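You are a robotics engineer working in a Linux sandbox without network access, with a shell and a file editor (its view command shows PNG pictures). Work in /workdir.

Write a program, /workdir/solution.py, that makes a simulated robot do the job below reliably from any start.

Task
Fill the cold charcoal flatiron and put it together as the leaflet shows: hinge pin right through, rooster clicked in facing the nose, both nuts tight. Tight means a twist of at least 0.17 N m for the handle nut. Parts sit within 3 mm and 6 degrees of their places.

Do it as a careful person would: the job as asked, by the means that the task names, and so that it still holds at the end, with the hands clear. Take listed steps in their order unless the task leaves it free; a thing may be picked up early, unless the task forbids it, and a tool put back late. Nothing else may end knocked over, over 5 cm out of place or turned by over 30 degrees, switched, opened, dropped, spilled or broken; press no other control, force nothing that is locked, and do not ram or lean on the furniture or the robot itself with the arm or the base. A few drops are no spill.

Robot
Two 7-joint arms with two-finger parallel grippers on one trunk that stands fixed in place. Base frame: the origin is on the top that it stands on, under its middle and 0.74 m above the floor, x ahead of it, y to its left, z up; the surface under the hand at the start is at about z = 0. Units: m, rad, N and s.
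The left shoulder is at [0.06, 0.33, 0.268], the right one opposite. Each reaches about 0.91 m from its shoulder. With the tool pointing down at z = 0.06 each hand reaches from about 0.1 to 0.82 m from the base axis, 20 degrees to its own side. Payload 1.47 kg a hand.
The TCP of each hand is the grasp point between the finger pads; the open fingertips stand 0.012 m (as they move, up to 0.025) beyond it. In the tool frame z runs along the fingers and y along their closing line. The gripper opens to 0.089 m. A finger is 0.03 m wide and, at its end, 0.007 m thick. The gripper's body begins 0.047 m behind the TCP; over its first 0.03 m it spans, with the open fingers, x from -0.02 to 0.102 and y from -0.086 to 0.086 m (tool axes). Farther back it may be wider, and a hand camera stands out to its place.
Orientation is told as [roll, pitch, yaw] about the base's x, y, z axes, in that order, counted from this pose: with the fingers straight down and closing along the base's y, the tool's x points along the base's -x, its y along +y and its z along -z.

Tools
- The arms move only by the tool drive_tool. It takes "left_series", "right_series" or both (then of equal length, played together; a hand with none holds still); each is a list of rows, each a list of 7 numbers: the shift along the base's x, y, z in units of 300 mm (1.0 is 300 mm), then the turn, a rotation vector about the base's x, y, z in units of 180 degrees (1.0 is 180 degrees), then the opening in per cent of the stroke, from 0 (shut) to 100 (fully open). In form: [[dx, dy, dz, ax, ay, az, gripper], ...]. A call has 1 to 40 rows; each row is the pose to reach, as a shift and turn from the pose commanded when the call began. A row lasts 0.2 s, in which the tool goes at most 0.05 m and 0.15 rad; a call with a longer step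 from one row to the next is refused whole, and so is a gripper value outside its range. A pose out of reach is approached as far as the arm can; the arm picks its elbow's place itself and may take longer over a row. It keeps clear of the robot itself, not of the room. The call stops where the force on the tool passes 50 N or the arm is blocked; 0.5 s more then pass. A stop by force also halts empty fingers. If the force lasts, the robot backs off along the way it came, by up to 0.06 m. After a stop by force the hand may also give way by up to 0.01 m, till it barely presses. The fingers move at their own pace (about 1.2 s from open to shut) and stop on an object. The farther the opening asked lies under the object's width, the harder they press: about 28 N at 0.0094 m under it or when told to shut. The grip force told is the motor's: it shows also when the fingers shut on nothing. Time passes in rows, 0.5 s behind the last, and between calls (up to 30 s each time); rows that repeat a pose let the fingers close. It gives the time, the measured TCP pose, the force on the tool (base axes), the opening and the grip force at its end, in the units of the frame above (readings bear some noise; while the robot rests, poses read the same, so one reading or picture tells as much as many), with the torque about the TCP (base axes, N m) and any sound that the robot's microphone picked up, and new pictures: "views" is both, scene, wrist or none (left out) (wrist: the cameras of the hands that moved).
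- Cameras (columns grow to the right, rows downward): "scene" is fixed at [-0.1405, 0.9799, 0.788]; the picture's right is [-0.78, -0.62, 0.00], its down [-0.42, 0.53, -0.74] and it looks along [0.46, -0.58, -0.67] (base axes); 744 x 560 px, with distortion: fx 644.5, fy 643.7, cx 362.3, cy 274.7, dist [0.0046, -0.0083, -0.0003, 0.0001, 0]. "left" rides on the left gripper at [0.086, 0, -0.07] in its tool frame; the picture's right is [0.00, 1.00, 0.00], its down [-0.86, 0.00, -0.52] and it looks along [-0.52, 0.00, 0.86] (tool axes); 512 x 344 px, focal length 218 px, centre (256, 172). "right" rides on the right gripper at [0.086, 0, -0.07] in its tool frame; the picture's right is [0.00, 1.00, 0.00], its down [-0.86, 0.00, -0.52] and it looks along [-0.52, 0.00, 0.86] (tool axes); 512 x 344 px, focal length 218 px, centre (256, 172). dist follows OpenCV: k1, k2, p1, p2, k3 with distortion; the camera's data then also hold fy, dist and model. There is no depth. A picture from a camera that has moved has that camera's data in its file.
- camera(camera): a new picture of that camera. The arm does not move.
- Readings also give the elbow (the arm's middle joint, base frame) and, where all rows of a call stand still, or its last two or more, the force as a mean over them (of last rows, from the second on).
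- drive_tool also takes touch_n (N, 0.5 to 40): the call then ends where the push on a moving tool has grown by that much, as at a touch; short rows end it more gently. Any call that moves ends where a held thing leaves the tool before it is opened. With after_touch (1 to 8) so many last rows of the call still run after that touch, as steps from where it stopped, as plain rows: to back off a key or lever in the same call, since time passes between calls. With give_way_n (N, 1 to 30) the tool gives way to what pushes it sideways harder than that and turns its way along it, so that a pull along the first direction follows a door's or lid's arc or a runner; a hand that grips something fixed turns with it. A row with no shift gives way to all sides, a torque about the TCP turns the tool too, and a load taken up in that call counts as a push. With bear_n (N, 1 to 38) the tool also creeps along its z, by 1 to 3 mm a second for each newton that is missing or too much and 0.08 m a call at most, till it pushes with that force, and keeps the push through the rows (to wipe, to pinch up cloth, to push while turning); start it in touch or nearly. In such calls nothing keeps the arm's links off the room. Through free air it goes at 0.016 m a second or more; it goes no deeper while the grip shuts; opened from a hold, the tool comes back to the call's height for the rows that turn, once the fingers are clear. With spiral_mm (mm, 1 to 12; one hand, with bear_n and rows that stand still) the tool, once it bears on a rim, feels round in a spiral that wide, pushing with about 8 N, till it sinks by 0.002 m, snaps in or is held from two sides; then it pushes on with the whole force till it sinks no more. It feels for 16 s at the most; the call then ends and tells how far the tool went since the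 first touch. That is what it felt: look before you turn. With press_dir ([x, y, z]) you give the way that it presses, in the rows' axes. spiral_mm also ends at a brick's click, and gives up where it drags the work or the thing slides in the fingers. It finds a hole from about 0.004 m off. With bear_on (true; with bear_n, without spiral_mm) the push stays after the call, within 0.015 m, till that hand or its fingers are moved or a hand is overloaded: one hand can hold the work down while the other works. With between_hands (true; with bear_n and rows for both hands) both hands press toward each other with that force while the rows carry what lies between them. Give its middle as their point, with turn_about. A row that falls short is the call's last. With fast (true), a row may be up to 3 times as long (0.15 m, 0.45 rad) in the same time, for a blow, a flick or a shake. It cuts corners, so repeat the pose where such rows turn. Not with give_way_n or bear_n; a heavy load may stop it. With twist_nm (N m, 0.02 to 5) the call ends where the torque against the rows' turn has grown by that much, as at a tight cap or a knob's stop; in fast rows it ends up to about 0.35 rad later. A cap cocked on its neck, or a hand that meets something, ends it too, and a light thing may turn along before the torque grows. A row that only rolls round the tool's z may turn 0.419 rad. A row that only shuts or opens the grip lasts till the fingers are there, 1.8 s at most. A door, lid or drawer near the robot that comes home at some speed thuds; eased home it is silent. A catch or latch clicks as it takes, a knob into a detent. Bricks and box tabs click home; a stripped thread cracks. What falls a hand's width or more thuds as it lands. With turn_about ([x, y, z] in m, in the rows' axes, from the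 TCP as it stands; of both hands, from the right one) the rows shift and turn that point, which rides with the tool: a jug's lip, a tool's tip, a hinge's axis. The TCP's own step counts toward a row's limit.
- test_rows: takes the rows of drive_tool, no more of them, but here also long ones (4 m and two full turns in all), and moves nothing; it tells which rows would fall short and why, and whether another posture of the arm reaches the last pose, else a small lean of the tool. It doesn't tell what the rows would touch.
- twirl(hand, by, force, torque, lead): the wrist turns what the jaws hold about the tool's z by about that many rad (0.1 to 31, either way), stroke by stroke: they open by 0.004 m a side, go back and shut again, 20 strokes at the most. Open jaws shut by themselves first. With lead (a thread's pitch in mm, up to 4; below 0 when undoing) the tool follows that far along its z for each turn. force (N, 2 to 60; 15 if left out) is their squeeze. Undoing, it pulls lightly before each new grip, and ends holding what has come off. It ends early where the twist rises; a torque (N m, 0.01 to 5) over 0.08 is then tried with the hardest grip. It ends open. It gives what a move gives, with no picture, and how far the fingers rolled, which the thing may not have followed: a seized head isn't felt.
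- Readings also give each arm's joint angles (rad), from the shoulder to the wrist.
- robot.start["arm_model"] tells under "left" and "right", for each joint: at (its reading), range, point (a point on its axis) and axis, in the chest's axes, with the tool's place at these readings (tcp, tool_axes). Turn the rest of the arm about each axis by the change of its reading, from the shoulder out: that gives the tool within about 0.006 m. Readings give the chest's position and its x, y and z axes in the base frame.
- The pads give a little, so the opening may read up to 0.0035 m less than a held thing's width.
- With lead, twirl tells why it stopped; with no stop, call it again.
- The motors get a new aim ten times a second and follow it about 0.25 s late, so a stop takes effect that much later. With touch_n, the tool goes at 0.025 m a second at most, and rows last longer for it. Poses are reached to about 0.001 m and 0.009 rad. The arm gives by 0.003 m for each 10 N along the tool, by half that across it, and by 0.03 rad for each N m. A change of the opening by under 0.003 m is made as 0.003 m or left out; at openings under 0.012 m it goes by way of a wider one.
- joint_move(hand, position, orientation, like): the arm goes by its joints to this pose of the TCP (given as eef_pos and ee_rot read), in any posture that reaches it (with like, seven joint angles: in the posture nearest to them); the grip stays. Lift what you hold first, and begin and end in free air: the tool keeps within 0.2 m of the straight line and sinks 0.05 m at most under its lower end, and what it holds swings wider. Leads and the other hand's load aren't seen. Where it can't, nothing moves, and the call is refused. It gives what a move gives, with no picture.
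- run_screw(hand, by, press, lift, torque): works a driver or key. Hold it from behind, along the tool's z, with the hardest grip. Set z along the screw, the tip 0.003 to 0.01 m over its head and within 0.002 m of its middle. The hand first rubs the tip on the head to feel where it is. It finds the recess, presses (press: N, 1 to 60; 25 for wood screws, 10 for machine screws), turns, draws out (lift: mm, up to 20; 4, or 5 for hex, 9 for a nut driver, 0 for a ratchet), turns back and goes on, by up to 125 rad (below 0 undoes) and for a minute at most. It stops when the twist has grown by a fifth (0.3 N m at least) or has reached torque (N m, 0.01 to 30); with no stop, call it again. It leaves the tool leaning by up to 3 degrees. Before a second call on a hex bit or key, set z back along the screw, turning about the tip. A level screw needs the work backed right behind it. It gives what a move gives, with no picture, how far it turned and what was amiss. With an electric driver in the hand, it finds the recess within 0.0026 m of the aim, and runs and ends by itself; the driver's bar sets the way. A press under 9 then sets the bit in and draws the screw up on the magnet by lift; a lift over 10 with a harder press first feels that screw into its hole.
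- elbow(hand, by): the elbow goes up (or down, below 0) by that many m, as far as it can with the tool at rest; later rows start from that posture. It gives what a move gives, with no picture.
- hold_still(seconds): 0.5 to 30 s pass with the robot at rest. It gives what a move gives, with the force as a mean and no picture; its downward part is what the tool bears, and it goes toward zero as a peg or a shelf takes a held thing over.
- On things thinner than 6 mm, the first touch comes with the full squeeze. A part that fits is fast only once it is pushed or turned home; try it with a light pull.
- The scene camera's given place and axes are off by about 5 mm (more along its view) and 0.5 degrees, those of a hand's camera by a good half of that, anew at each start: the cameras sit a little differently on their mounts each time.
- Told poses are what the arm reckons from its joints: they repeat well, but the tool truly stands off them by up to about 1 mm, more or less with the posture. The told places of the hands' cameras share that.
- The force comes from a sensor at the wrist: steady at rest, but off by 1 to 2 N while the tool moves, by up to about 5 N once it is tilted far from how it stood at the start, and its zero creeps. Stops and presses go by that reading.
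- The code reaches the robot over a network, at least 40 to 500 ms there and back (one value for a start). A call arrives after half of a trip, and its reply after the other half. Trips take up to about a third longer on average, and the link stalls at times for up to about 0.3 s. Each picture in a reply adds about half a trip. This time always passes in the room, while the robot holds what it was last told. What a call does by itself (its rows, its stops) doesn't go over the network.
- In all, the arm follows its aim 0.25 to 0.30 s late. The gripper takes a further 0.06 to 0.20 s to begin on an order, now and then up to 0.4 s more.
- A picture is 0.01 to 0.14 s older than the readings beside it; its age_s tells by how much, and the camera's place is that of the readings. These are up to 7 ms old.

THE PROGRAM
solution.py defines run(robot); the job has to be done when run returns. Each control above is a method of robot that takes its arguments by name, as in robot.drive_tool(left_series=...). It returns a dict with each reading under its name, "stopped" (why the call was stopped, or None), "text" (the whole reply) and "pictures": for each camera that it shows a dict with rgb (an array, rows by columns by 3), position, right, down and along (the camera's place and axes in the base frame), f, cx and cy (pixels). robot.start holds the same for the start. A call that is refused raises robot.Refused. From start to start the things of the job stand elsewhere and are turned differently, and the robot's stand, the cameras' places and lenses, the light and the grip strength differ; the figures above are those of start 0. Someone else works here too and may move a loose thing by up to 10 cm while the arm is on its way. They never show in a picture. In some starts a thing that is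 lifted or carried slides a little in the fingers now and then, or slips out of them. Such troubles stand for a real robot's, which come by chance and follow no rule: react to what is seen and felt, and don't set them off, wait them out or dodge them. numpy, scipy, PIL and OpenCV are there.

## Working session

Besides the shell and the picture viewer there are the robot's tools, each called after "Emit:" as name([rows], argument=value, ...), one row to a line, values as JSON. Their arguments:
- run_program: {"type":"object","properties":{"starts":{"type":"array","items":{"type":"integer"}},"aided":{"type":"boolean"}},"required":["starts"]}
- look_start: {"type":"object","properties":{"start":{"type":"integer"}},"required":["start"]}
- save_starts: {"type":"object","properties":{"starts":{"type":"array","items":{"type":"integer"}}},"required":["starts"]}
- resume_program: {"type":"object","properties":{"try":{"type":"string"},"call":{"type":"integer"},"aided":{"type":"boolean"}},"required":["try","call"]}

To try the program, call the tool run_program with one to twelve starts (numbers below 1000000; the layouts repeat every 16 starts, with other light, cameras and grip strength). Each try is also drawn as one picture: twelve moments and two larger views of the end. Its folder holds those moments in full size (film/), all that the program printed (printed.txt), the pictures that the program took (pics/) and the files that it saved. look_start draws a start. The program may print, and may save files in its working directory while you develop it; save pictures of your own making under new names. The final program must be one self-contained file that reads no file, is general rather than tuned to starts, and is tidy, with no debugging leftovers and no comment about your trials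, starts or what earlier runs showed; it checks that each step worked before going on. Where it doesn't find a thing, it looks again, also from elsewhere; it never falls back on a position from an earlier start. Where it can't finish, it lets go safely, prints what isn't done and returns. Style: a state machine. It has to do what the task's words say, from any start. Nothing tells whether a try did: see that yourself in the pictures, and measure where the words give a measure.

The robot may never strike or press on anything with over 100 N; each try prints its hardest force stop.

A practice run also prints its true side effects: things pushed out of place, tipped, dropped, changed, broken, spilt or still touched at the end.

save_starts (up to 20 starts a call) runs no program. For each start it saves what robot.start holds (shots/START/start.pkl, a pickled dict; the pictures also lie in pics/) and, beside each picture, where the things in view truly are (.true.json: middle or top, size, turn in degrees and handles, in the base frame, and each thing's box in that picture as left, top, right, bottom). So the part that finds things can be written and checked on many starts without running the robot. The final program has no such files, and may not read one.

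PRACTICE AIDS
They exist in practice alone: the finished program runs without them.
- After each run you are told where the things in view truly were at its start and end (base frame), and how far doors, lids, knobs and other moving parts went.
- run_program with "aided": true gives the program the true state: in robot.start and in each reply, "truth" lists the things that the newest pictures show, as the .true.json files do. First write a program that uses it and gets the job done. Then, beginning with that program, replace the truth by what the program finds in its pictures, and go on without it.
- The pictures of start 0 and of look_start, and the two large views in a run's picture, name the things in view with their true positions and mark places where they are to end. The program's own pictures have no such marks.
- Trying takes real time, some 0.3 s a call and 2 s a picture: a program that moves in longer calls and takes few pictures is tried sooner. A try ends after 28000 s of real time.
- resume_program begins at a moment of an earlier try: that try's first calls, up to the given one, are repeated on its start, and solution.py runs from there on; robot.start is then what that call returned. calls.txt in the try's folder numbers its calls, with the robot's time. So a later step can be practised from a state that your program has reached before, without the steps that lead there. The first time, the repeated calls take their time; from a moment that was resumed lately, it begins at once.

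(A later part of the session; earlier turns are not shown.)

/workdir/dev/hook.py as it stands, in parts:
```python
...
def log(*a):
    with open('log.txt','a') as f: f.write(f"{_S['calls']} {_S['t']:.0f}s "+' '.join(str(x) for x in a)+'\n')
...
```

```bash
cd /workdir; cat > dev/S <<'E'
#!/bin/bash
# S batch : trouble summary
for d in /workdir/runs/$1*; do echo "== ${d##*/} $(grep -c ' DRAG' $d/log.txt) drags, in: $(grep ' IN ' $d/log.txt | sed 's/.* IN \(....\).*calls \([0-9]*\).*/\1\2/' | grep -v '[a-z ][23]$' | tr '\n' ' ')"; grep -E "TROUBLE|passed|left the tool" $d/log.txt | grep -v "no clear way" | sed 's/^\([0-9]*\) [0-9]*s */\1 /; s/TROUBLE //; s/; the commanded.*//' | cut -c1-130 | head -${2:-7}; done
E
chmod +x dev/S; dev/S 032
```

```text
== 032_start16 4 drags, in: grat4 
179 check the front briquette sits 8 mm and 17 degrees off its place [0.44, 0.58]
292 feel_in the briquette does not go in [0.7, 0.71]
346 drag the briquette is not where it was [0.43, 0.5]
421 drag the briquette is not where it was [0.35, 0.45]
439 pick the briquette is not where it was [0.02, 0.02]
549 feel_in the briquette does not go in [0.81, 0.81]
552 drive_tool stopped in row 27 (left hand): the held thing left the tool
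== 032_start17 0 drags, in: grat4 roos6 hand15 fron5 
644 tighten the nut does not get tight [0.53, 0.55]
718 tighten the nut does not get tight [0.37, 0.36]
831 feel_in the nut does not go in [0.6, 0.61]
858 drive_tool stopped in row 12 (left hand): the held thing left the tool
859 travel the nut has left the fingers [0.38, 0.45]
971 feel_in the nut does not go in [0.58, 0.59]
1104 feel_in the nut does not go in [0.54, 0.55]
== 032_start20 3 drags, in: grat4 
503 feel_in the hinge pin does not go in [0.52, 0.53]
622 feel_in the hinge pin does not go in [0.53, 0.57]
745 feel_in the hinge pin does not go in [0.54, 0.55]
748 drive_tool stopped in row 3 (left hand): the held thing left the tool
749 travel the hinge pin has left the fingers [0.54, 0.55]
916 plan the hinge pin cannot be grasped where it lies [0.41, 0.44]
928 plan the hinge pin cannot be grasped where it lies [0.42, 0.43]
== 032_start22 6 drags, in: grat4 
347 see_load the lid does not sit in the fingers as it should [0.2, 0.23]
467 plan the rooster cannot be grasped where it lies [0.44, 0.44]
522 plan the rooster cannot be grasped where it lies [0.46, 0.45]
533 plan the rooster cannot be grasped where it lies [0.44, 0.44]
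544 plan the rooster cannot be grasped where it lies [0.45, 0.45]
555 plan the rooster cannot be grasped where it lies [0.44, 0.44]
566 plan the rooster cannot be grasped where it lies [0.45, 0.45]
== 032_start25 2 drags, in: grat4 
197 inspect no camera gets near the briquette [0.51, 0.51]
227 inspect no camera gets near the briquette [0.51, 0.51]
277 inspect no camera gets near the briquette [0.51, 0.51]
317 inspect no camera gets near the briquette [0.51, 0.51]
347 inspect no camera gets near the briquette [0.51, 0.51]
397 inspect no camera gets near the briquette [0.51, 0.51]
437 inspect no camera gets near the briquette [0.51, 0.51]
== 032_start29 1 drags, in: grat4 roos10 hand18 hand7 
88 pick the grate is not where it was [0.03, 0.04]
637 check the handle sits 4 mm and 1 degrees off its place [0.64, 0.7]
686 check the handle sits 4 mm and 1 degrees off its place [0.63, 0.7]
795 feel_in the handle does not go in [0.77, 0.79]
818 pick the fingers did not close on the handle [0.41, 0.42]
958 find no loose handle is to be seen [0.33, 0.26]
1071 find no loose handle is to be seen [0.31, 0.24]
== 032_start31 1 drags, in: grat4 lid 7 roos14 roos11 hand38 hand10 
690 check the handle sits 4 mm and 2 degrees off its place [0.61, 0.7]
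707 pick the handle is not where it was [0.54, 0.63]
760 check the handle sits 1 mm and 6 degrees off its place [0.51, 0.6]
787 see_guide the lid is not where it was [0.07, 0.18]
832 see_guide the body is not where it was [0.11, 0.18]
1032 find no loose handle is to be seen [0.25, 0.27]
1125 find no loose handle is to be seen [0.19, 0.18]
```

```bash
cd /workdir && wc -l src/*.py && ls dev && ls
```

```text
   87 src/00_head.py
  115 src/10_shape.py
  163 src/20_parts.py
  133 src/25_catalogue.py
  229 src/30_view.py
  160 src/35_find.py
   93 src/40_kin.py
   82 src/45_world.py
  129 src/50_arm.py
  176 src/55_ways.py
  168 src/60_lookout.py
  162 src/65_plan.py
  222 src/70_job.py
 1919 total
L
S
ba.py
collect.py
dims.py
e1.py
e10.py
e11.py
e12.py
e13.py
e14.py
e2.py
e3.py
e4.py
e5.py
e6.py
e7.py
e8.py
e9.py
ed.py
hook.py
layouts.py
lib.py
mk.sh
mont.py
rect.py
selfmap.py
t_close.py
t_find.py
t_plan.py
w.py
xlib.py
data
dev
pics
runs
shots
solution.py
src
start0
```

```bash
cd /workdir && cat src/00_head.py src/10_shape.py src/20_parts.py src/25_catalogue.py
```

```text
"""Fill a cold charcoal flatiron and put it together as its leaflet shows."""
from dataclasses import dataclass, field, replace
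from functools import cache, cached_property
from itertools import islice, product

import cv2
import numpy as np
from scipy.spatial import ConvexHull, cKDTree
from scipy.spatial.transform import Rotation

MM = 0.001
DEG = np.pi / 180
EX, EY, EZ = np.eye(3)
HANDS = ("left", "right")
FULL_OPENING = 0.089
ARM_RADIUS = 0.06
BENCH = (0.76, 0.39)    # the arms stay this near to the board's middle: along it, and beyond it
THREAD_PITCH = 1.0      # mm
NUT_TORQUE = 0.25       # N m, safely over the 0.17 that is asked
SURE = 0.4              # with this much evidence a thing counts as seen
AWKWARD = 3.0           # postures with more strain than this are a last resort


# --------------------------------------------------------------------------
# Rigid poses (4 x 4 matrices)
# --------------------------------------------------------------------------

def unit(v):
    v = np.asarray(v, float)
    return v / np.maximum(np.linalg.norm(v, axis=-1, keepdims=True), 1e-12)


def norm(v):
    return float(np.linalg.norm(v))


def wrap(angle):
    return (angle + np.pi) % (2 * np.pi) - np.pi


def rotation(vector):
    return cv2.Rodrigues(np.array(vector, float))[0]


def rotvec(matrix):
    return Rotation.from_matrix(matrix[:3, :3]).as_rotvec()


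def pose(position=(0, 0, 0), matrix=np.eye(3)):
    T = np.eye(4)
    T[:3, :3], T[:3, 3] = matrix[:3, :3], position
    return T


def shift(x=0.0, y=0.0, z=0.0):
    return pose((x, y, z))


def turn(axis, angle):
    return pose(matrix=rotation(np.asarray(axis) * angle))


def inverse(T):
    return np.linalg.inv(T)


def apply(T, points):
    return np.asarray(points) @ T[:3, :3].T + T[:3, 3]


def heading(T):
    return np.arctan2(T[1, 0], T[0, 0])


def flat(T, z):
    """The pose T standing level at a height."""
    return pose((*T[:2, 3], z)) @ turn(EZ, heading(T))


def gap(A, B):
    """Shift and rotation vector (outer axes) that lead from pose A to pose B."""
    return np.r_[B[:3, 3] - A[:3, 3], rotvec(B[:3, :3] @ A[:3, :3].T)]


def nudge(T, step):
    """The pose T after a shift and a turn about its own origin (see gap)."""
    return pose(T[:3, 3] + step[:3], rotation(step[3:]) @ T[:3, :3])


# --------------------------------------------------------------------------
# Shapes of the parts (sizes in mm)
# --------------------------------------------------------------------------

def ring(outline, level, axis=2):
    """A flat outline placed at a level along one axis."""
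    return np.roll(np.c_[outline, np.full(len(outline), level)], axis + 1, axis=1) * MM


def circle(radius, centre=(0, 0), corners=20):
    angles = np.arange(corners) * 2 * np.pi / corners
    return np.c_[np.cos(angles), np.sin(angles)] * radius + centre


def oblong(x0, x1, y0, y1):
    return np.array([(x0, y0), (x1, y0), (x1, y1), (x0, y1)], float)


def mirrored(xs, half_widths):
    side = np.c_[xs, half_widths]
    return np.r_[side * (1, -1), side[::-1]]


class Shape:
    """Convex solids, which hide and obstruct, and the edges that a camera sees."""

    def __init__(self, spacing=2.5):
        self.spacing = spacing * MM
        self.solids, self.lines = [], []

    def block(self, outline, low, high, axis=2):
        """A solid whose edges are not looked for."""
        self.solids.append(np.r_[ring(outline, low, axis), ring(outline, high, axis)])

    def edges(self, starts, ends, left, right, outline_only=False, weight=1.0):
        """Straight edges between faces with the normals left and right."""
        n = len(starts)
        self.lines.append(np.c_[starts, ends, np.broadcast_to(left, (n, 3)),
                                np.broadcast_to(right, (n, 3)),
                                np.broadcast_to(outline_only, n), np.full(n, weight)])

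    def loft(self, low, high, rims=(1, 1), weight=1.0, solid=True):
        """A body between two counter-clockwise rings; rims weighs the rings' edges."""
        up = unit(np.cross(low, np.roll(low, -1, 0)).sum(0))
        sides = unit(np.cross(np.roll(low + high, -1, 0) - low - high, high - low))
        before = np.roll(sides, 1, 0)
        self.edges(low, high, before, sides, (before * sides).sum(1) > 0.8, weight)
        for points, normal, share in zip((low, high), (-up, up), rims):
            if share:
                self.edges(points, np.roll(points, -1, 0), normal, sides, weight=weight * share)
        if solid:
            self.solids.append(np.r_[low, high])

    def prism(self, outline, low, high, axis=2, **options):
        self.loft(ring(outline, low, axis), ring(outline, high, axis), **options)

    def cone(self, radii, levels, centre=(0, 0), axis=2, **options):
        self.loft(*(ring(circle(r, centre), z, axis) for r, z in zip(radii, levels)), **options)

    def opening(self, outline, level, axis=2, facing=1, weight=1.0):
        """The rim of a hole in a face."""
        points, normal = ring(outline, level, axis), np.eye(3)[axis] * facing
        self.edges(points, np.roll(points, -1, 0), normal, normal, weight=weight)

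    def done(self):
        lines = np.vstack(self.lines)
        spans = lines[:, 3:6] - lines[:, :3]
        lengths = np.linalg.norm(spans, axis=1)
        counts = np.maximum(1, np.round(lengths / self.spacing)).astype(int)
        index = np.repeat(np.arange(len(lines)), counts)
        along = np.concatenate([(np.arange(n) + 0.5) / n for n in counts])
        self.points = lines[index, :3] + spans[index] * along[:, None]
        self.tangents = unit(spans)[index]
        self.left, self.right = lines[index, 6:9], lines[index, 9:12]
        self.outline_only = lines[index, 12] > 0
        self.weights = (lines[:, 13] * lengths / counts / self.spacing)[index]
        hulls = [ConvexHull(solid) for solid in self.solids]
        faces = [np.unique(hull.equations.round(6), axis=0) for hull in hulls]
        self.planes = np.vstack(faces).astype(np.float32)
        self.first_planes = np.cumsum([0] + [len(f) for f in faces[:-1]])
        self.corners = np.vstack(self.solids)
        self.skin = np.r_[self.corners, self.points]
        self.skin = self.skin[np.unique((self.skin / (2 * MM)).round(), axis=0, return_index=True)[1]]
        self.low, self.high = self.corners.min(0), self.corners.max(0)
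        self.middle, self.radius = (self.low + self.high) / 2, norm(self.high - self.low) / 2
        self.centre = np.average([s.mean(0) for s in self.solids], 0, [hull.volume for hull in hulls])
        trials = np.random.default_rng(0).uniform(self.low, self.high, (3000, 3))
        self.inner = trials[self.distance(trials) < -0.5 * MM][:60]
        return self

    def facing(self, eye):
        """The edge points that show from the eye's side (in the shape's frame)."""
        left, right = (((eye - self.points) * normals).sum(1) > 0 for normals in (self.left, self.right))
        return np.flatnonzero(np.where(self.outline_only, left != right, left | right))

    def hides(self, eye, points):
        """Which points are hidden from the eye (both in the shape's frame)."""
        rays, to_middle = points - eye, self.middle - eye
        share = np.clip(rays @ to_middle / (rays * rays).sum(1), 0, 1)
        hidden = np.linalg.norm(rays * share[:, None] - to_middle, axis=1) < self.radius
        if hidden.any():
            height = (self.planes[:, :3] @ eye + self.planes[:, 3] + 0.2 * MM).astype(np.float32)
            rate = self.planes[:, :3] @ rays[hidden].T.astype(np.float32) + np.float32(1e-12)
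            crossing = -height[:, None] / rate
            enter = np.maximum.reduceat(np.where(rate < 0, crossing, 0), self.first_planes)
            leave = np.minimum.reduceat(np.where(rate > 0, crossing, 1), self.first_planes)
            hidden[hidden] = (enter < leave).any(0)
        return hidden

    def distance(self, points):
        """A lower bound on each point's distance; below zero inside."""
        heights = self.planes[:, :3] @ points.T.astype(np.float32) + self.planes[:, 3:]
        return np.maximum.reduceat(heights, self.first_planes).min(0)


SOLE = ([-105.8, -88, -70, -45, -15, 20, 55, 84.3], [0.8, 14.7, 25.8, 36.8, 43.9, 46.9, 46.4, 42.9])
POSTS = (-39.8, 52.2)
NOSE_HOLE = -83.2
HINGE = (71, 95.7)
BOARD_TOP = 9 * MM
SOCKET = (-120, 75)
CRADLE = (155, 80)


def body_shape():
    s = Shape()
    s.prism(mirrored(*SOLE), 0, 62, rims=(0.2, 1), solid=False)
    xs = [-68, -45, -15, 20, 55, 79.4]
    outer = np.interp(xs, *SOLE)
    inner = outer - 5.1 * np.array([1.12, 1.06, 1.01, 1, 1, 1])
    s.opening(mirrored(xs, inner), 62)
    s.opening(circle(4, (NOSE_HOLE, 0)), 62)
    s.block(mirrored(*SOLE), 0, 12)
    s.block(mirrored(SOLE[0][:3], SOLE[1][:3]), 0, 62)
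    s.block(oblong(79.4, 84.3, -42.9, 42.9), 0, 62)
    for side in (1, -1):
        for i in range(5):
            s.block([(xs[j], side * w[j]) for j in (i, i + 1) for w in (inner, outer)], 0, 62)
        faces = sorted((side * 12.9, side * 20.6))
        s.prism(oblong(85.4, 105.2, *faces), 46.6, 81)
        for y, facing in zip(faces, (-1, 1)):
            s.opening(circle(3.7, HINGE), y, 1, facing)
    return s.done()


def lid_shape():
    s = Shape()
    s.prism(mirrored(*SOLE), 5, 11, rims=(0.5, 1))
    s.block(mirrored([-66, -15, 20, 78], [20, 37, 40, 36]), 0, 5)
    for x in POSTS:
        s.prism(circle(9, (x, 0)), 11, 23)
        s.prism(circle(5.5, (x, 0)), 23, 69)
        s.prism(circle(3, (x, 0)), 69, 103, rims=(0, 1))
    s.prism(np.array([(11, 74.4), (22.5, 74.4), (22.5, 104.5), (6.3, 104.5), (6.3, 85.3)]), -12, 12, 1)
    s.opening(circle(5.1, (NOSE_HOLE, 0)), 11)
    return s.done()


def grate_shape():
    s = Shape()
    s.prism(mirrored([-72, -50, -20, 15, 48, 72], [19.9, 30.1, 37, 39.9, 39.4, 36.6]), 6, 10, rims=(0.3, 1))
    s.block(mirrored([-58, 60], [18, 30]), 0, 6)
    for x in (-34.5, -0.5, 33.5, 67.5):
        s.prism(oblong(x - 2, x + 2, -28, 28), 10, 16, weight=0.2)
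    s.prism(oblong(-2.5, 1.5, -12, 12), 16, 36, rims=(0, 1), weight=0.5)
    for x in (-50, -25, -11, 9, 23, 43, 57):
        s.opening(oblong(x - 1.7, x + 1.7, -21, 21), 10, weight=0.5)
    return s.done()


def briquette_shape():
    s = Shape()
    s.prism(circle(13.86, corners=6), -27, 27, 0)
    for side in (1, -1):
        s.opening(circle(3), side * 27, 0, side)
    return s.done()


def pin_shape():
    s = Shape(1.5)
    s.prism(circle(7.7), -30, -17.3, 0)
    s.prism(circle(3), -17.3, 25, 0, rims=(0, 0))
    s.cone((3, 1.3), (25, 30), axis=0, rims=(0, 1))
    return s.done()


def rooster_shape():
    s = Shape(1.5)
    outline = np.array([
        (3.5, -3.6), (3.5, 3.7), (9.9, 3.6), (12.4, 8.8), (17.1, 15.5), (24.9, 19), (33.6, 17.9),
        (37.4, 12.9), (34.6, 8.1), (27.1, 5.9), (24.1, 1), (25.9, -3.7), (33, -4.7), (38.1, -4.1),
        (37.8, -6.7), (40.9, -8.9), (37.4, -10.7), (38.9, -13.7), (34.5, -13.8), (31.9, -18.2),
        (29.3, -13.3), (19.8, -14.7), (12.8, -10.5), (9.9, -3)])
    s.prism(outline[::-1], -3.5, 3.5, 1, solid=False)
    for piece in ([0, 1, 2, 23], [2, 3, 4, 9, 10, 21, 22, 23], [4, 5, 6, 7, 8, 9],
                  [10, 11, 12, 13, 15, 17, 20, 21], [18, 19, 20]):
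        s.block(outline[piece], -3.5, 3.5, 1)
    s.prism(circle(9), 0, 3)
    s.prism(circle(3.7), -17, 0, rims=(0, 0))
    s.cone((1.5, 3.7), (-21, -17), rims=(1, 0))
    return s.done()


def shield_shape():
    s = Shape()
    s.prism(oblong(-61, 61, -23, 23), 0, 2, rims=(0, 0.5))
    for y in (-25, 23):
        s.prism(oblong(-61, 61, y, y + 2), 0, 11, rims=(0.5, 0.7))
    for x in (-46, 46):
        s.opening(circle(6.2, (x, 0)), 2, weight=2)
    return s.done()


def handle_shape():
    s = Shape()
    s.prism(mirrored([-66, -64.4, -60.6, 60.6, 64.4, 66], [8.6, 12.4, 14, 14, 12.4, 8.6]), 1.5, 20.5)
    s.block(oblong(-62, 62, -11, 11), 0, 22)
    for x in (-46, 46):
        s.opening(circle(4.5, (x, 0)), 22, weight=2)
    return s.done()


def nut_shape():
    s = Shape(1.5)
    s.prism(circle(12.2), 4, 14)
    s.prism(circle(8), 0, 4, rims=(0.5, 0))
    s.opening(circle(3.2), 14)
    return s.done()


def board_shape():
    s = Shape(5)
    s.prism(oblong(-375, 375, -140, 140), 0, 9, rims=(0, 1))
    s.prism(oblong(-12.5, 12.5, -12.5, 12.5) + SOCKET, 9, 33, weight=2)
    s.opening(oblong(-4.5, 4.5, -4.5, 4.5) + SOCKET, 33, weight=4)
    s.block(oblong(-4, 4, -29, -18) + CRADLE, 9, 18)
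    s.block(oblong(-6.5, 6.5, -10, 20) + CRADLE, 9, 23)
    return s.done()


def leaflet_shape():
    s = Shape(8)
    sheet = [(-210, -97, 0), (210, -97, 0), (210, 38, 265), (-210, 38, 265)]
    s.loft((np.array(sheet) + (0, 4, -2)) * MM, np.array(sheet) * MM, rims=(0, 1))
    s.block([(0, 0), (38, 250), (97, 0)], -210, 210, 0)
    return s.done()


def columns_shape(shoulders, radii):
    s = Shape(10)
    for centre, radius in zip([*shoulders, np.zeros(3)], [*radii, 50]):
        s.prism(circle(radius, centre[:2] / MM, 16), 0, 280 + 0.75 * radius)
    return s.done()


def fingertip(width):
    """How far the fingertips stand beyond the TCP at this opening."""
    return np.sqrt(0.055 ** 2 - (width / 2 - 0.009) ** 2) - 0.030


@cache
def gripper_shape(millimetres):
    s = Shape(4)
    pad, tip = millimetres / 2, fingertip(millimetres * MM) / MM
    for side in (1, -1):
        def section(half_width, near, far, z):
            return ring(oblong(-half_width, half_width, *sorted((side * near, side * far))), z)
        s.loft(section(15, pad, pad + 7, tip - 37), section(15, pad, pad + 7, tip))
        s.loft(section(8, pad + 7, pad + 13, tip - 38), section(8, pad + 7, pad + 12.7, tip - 9))
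        s.loft(section(15, pad + 4, pad + 38, tip - 62), section(15, pad + 2, pad + 18, tip - 39))
        s.loft(section(17, 15, 45 + pad / 2, -77), section(17, pad + 4, pad + 41, tip - 62))
    s.prism(oblong(-20, 20, -30, 30), -77, -47)
    s.prism(oblong(-38, 38, -52, 52), -150, -77)
    s.loft(ring(oblong(30, 60, -12, 12), -135), ring(oblong(70, 104, -18, 18), -90))
    s.prism(oblong(70, 104, -18, 18), -90, -62)
    return s.done()


# --------------------------------------------------------------------------
# The parts: how they look, how they lie and how they can be held
# --------------------------------------------------------------------------

DOWN = turn(EY, np.pi)
UPRIGHT = np.eye(4)


@dataclass(eq=False)
class Grasp:
    """The tool's pose in a part's frame, the part's width there and how unsure the hold is."""
    tool: np.ndarray
    width: float
    risk: float = 0


def pinches(points, yaws, width, depths, leans=(0,), rolls=(0,), frame=UPRIGHT):
    """Grasps from above on points (mm) with the pads' lowest corner at one of the depths under them."""
    grasps = []
    for point, depth, yaw, lean, roll in product(points, depths, *map(np.radians, (yaws, leans, rolls))):
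        slope = abs(np.sin(lean))
        inset = min(15, depth / (2 * slope + 1e-9))
        beyond = (depth - inset * slope) / np.cos(lean) * MM - fingertip(width * MM)
        tool = (pose(np.array(point) * MM) @ frame @ turn(EZ, yaw) @ DOWN @ turn(EX, roll) @ turn(EY, lean)
                @ shift(np.sign(lean) * (15 - inset) * MM, 0, beyond))
        grasps.append(Grasp(tool, width * MM, 1.5 * (1 - depth / depths[0]) + abs(roll)))
    return grasps


def spins(axis, count, through=(0, 0, 0)):
    centre = pose(np.array(through) * MM)
    return [centre @ turn(axis, 2 * np.pi * i / count) @ inverse(centre) for i in range(count)]


@dataclass(eq=False)
class Part:
    name: str
    shape: Shape
    tint: str
    holds: list = field(default_factory=list)         # grasps with which it can be fitted
    spare_holds: list = field(default_factory=list)   # grasps that only serve to lay it out better
    symmetries: list = field(default_factory=lambda: [UPRIGHT])
    rests: list = field(default_factory=lambda: [UPRIGHT])   # how it can lie, the usual way first

    def __post_init__(self):
        self.spare_holds = [grasp for grasp in self.spare_holds if gripper_shape(
            round(grasp.width / MM + 3)).distance(apply(inverse(grasp.tool), self.shape.skin)).min() > 0]


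LEANS = (0, 15, -15, 30, -30, 42, -42, 54, -54)
ALONG, ACROSS = (90, -90), (0, 180)     # the fingers close along the part's x, or across it
SIDES = [turn(EX, 98 * DEG), turn(EX, -98 * DEG)]
BOARD = Part("board", board_shape(), "blue")
LEAFLET = Part("leaflet", leaflet_shape(), "pale")
BODY = Part("body", body_shape(), "iron")
GRATE = Part("grate", grate_shape(), "rust",
             pinches([(-0.5, 0, 27)], ALONG, 4, [12], LEANS[:3]),
             pinches([(-0.5, 0, 28)], ALONG, 4, [15], LEANS))
BRIQUETTE = Part("briquette", briquette_shape(), "coal",
                 pinches([(0, y, 8) for y in (0, -4)], ALONG, 54, [4]),
                 pinches([(0, 0, 2)], ALONG, 54, [11], LEANS)
                 + pinches([(0, 0, 0), (16, 0, 0)], ACROSS, 26, [9], LEANS)
                 + pinches([(0, 0, 0)], ACROSS, 24, [1], LEANS[:5], [30]),
                 [a @ b for a in spins(EX, 6) for b in spins(EZ, 2)])
LID = Part("lid", lid_shape(), "iron",
           pinches([(POSTS[1], 0, 55)], ALONG, 11, [18]),
           pinches([(x, 0, 55) for x in POSTS], ALONG, 11, [16], LEANS))
PIN = Part("hinge pin", pin_shape(), "pale",
           pinches([(-34, 0, 0)], [0], 15.4, [4], frame=turn(EX, 35 * DEG)),
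           pinches([(-24, 0, 0)], ACROSS, 15.4, [5, 2], LEANS[:5]),
           spins(EX, 18))
ROOSTER = Part("rooster", rooster_shape(), "brass",
               pinches([(0, 0, 22)], [0], 7.9, [13]),
               [grasp for side in SIDES for grasp in
                pinches([(0.4, 0, 30)], ALONG, 36.5, [3.4, 1.2], LEANS, frame=side)
                + pinches([(0, 0, 1.5), (0, 0, -8)], ALONG, 18, [7, 3.5], LEANS, (0, 8, -8, 16, -16), side)],
               rests=SIDES)
SHIELD = Part("heat shield", shield_shape(), "pale",
              pinches([(0, 0, 7)], ACROSS, 50, [5]),
              pinches([(x, 0, 8) for x in (0, 35)], ACROSS, 50, [6], LEANS)
              + pinches([(0, 24, 8)], ACROSS, 2, [5], LEANS),
              spins(EZ, 2))
HANDLE = Part("handle", handle_shape(), "red",
              pinches([(0, 0, 13)], ACROSS, 28, [7]),
              pinches([(x, 0, z) for x in (0, 30) for z in (13, 19)], ACROSS, 28, [9], LEANS),
              spins(EZ, 2))
NUT = Part("nut", nut_shape(), "brass",
           pinches([(0, 0, 8)], range(0, 360, 30), 24.8, [5]),
           pinches([(0, 0, 9)], [0], 24.8, [6, 2], LEANS),
           spins(EZ, 24))
TILTING_HOLDS = [grasp for side in SIDES
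                 for grasp in pinches([(0.4, 0, 30)], ALONG, 36.5, [3.4], (36, -36, 48, -48), frame=side)]
FINGERTIPS = pinches([(0, 0, 13)], ALONG, 36, [1])      # on a briquette's top, either side of the grate's tab


# --------------------------------------------------------------------------
# The leaflet's steps (mm; x runs from the iron's nose to its heel)
# --------------------------------------------------------------------------

def place(x, y, z, yaw=0):
    return pose(np.array([x, y, z]) * MM) @ turn(EZ, yaw * DEG)


@dataclass(eq=False)
class Step:
    name: str
    part: Part
    guide: Part             # what the part is lined up with
    seat: np.ndarray        # where it ends, in the guide's frame
    gates: list             # where, counted from the seat, it is lined up on its way in
    short: float = 0        # how far before the seat the way in ends
    play: float = 0.75      # how far it may be off and still go in
    force: float = 2.0      # the push that tells it has met something (N)
    way: tuple = (0, 0, -1)


STEPS = [
    Step("grate", GRATE, BODY, place(5.7, 0, 12), [(0, 0, 57)], play=1.5),
    Step("front briquette", BRIQUETTE, BODY, place(-11.8, 0, 34, 90), [(0, 0, 46)], short=18, play=1.2),
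    Step("middle briquette", BRIQUETTE, BODY, place(22.2, 0, 34, 90), [(0, 0, 46)], short=18, play=1.2),
    Step("rear briquette", BRIQUETTE, BODY, place(56.2, 0, 34, 90), [(0, 0, 46)], short=18, play=1.2),
    Step("lid", LID, BODY, place(0, 0, 57), [(-3, 0, 26), (0, 0, 10)], play=1.0),
    Step("hinge pin", PIN, BODY, place(HINGE[1], -4, HINGE[0], 90), [(0, -52, 0)],
         play=1.2, force=4, way=(0, 1, 0)),
    Step("rooster", ROOSTER, LID, place(NOSE_HOLE, 0, 11), [(0, 0, 26)], short=2, play=1.0, force=6),
    Step("heat shield", SHIELD, LID, place(6.2, 0, 23), [(0, 0, 86), (0, 0, 51)]),
    Step("handle", HANDLE, LID, place(6.2, 0, 69), [(0, 0, 40)]),
    Step("front nut", NUT, LID, place(POSTS[0], 0, 91), [(0, 0, 24)], short=6),
    Step("rear nut", NUT, LID, place(POSTS[1], 0, 91), [(0, 0, 24)], short=6)]
STAND_UP = Step("rooster in its block", ROOSTER, BOARD, place(*SOCKET, 33), [(0, 0, 27)],
                short=6, play=1.5, force=3)
```

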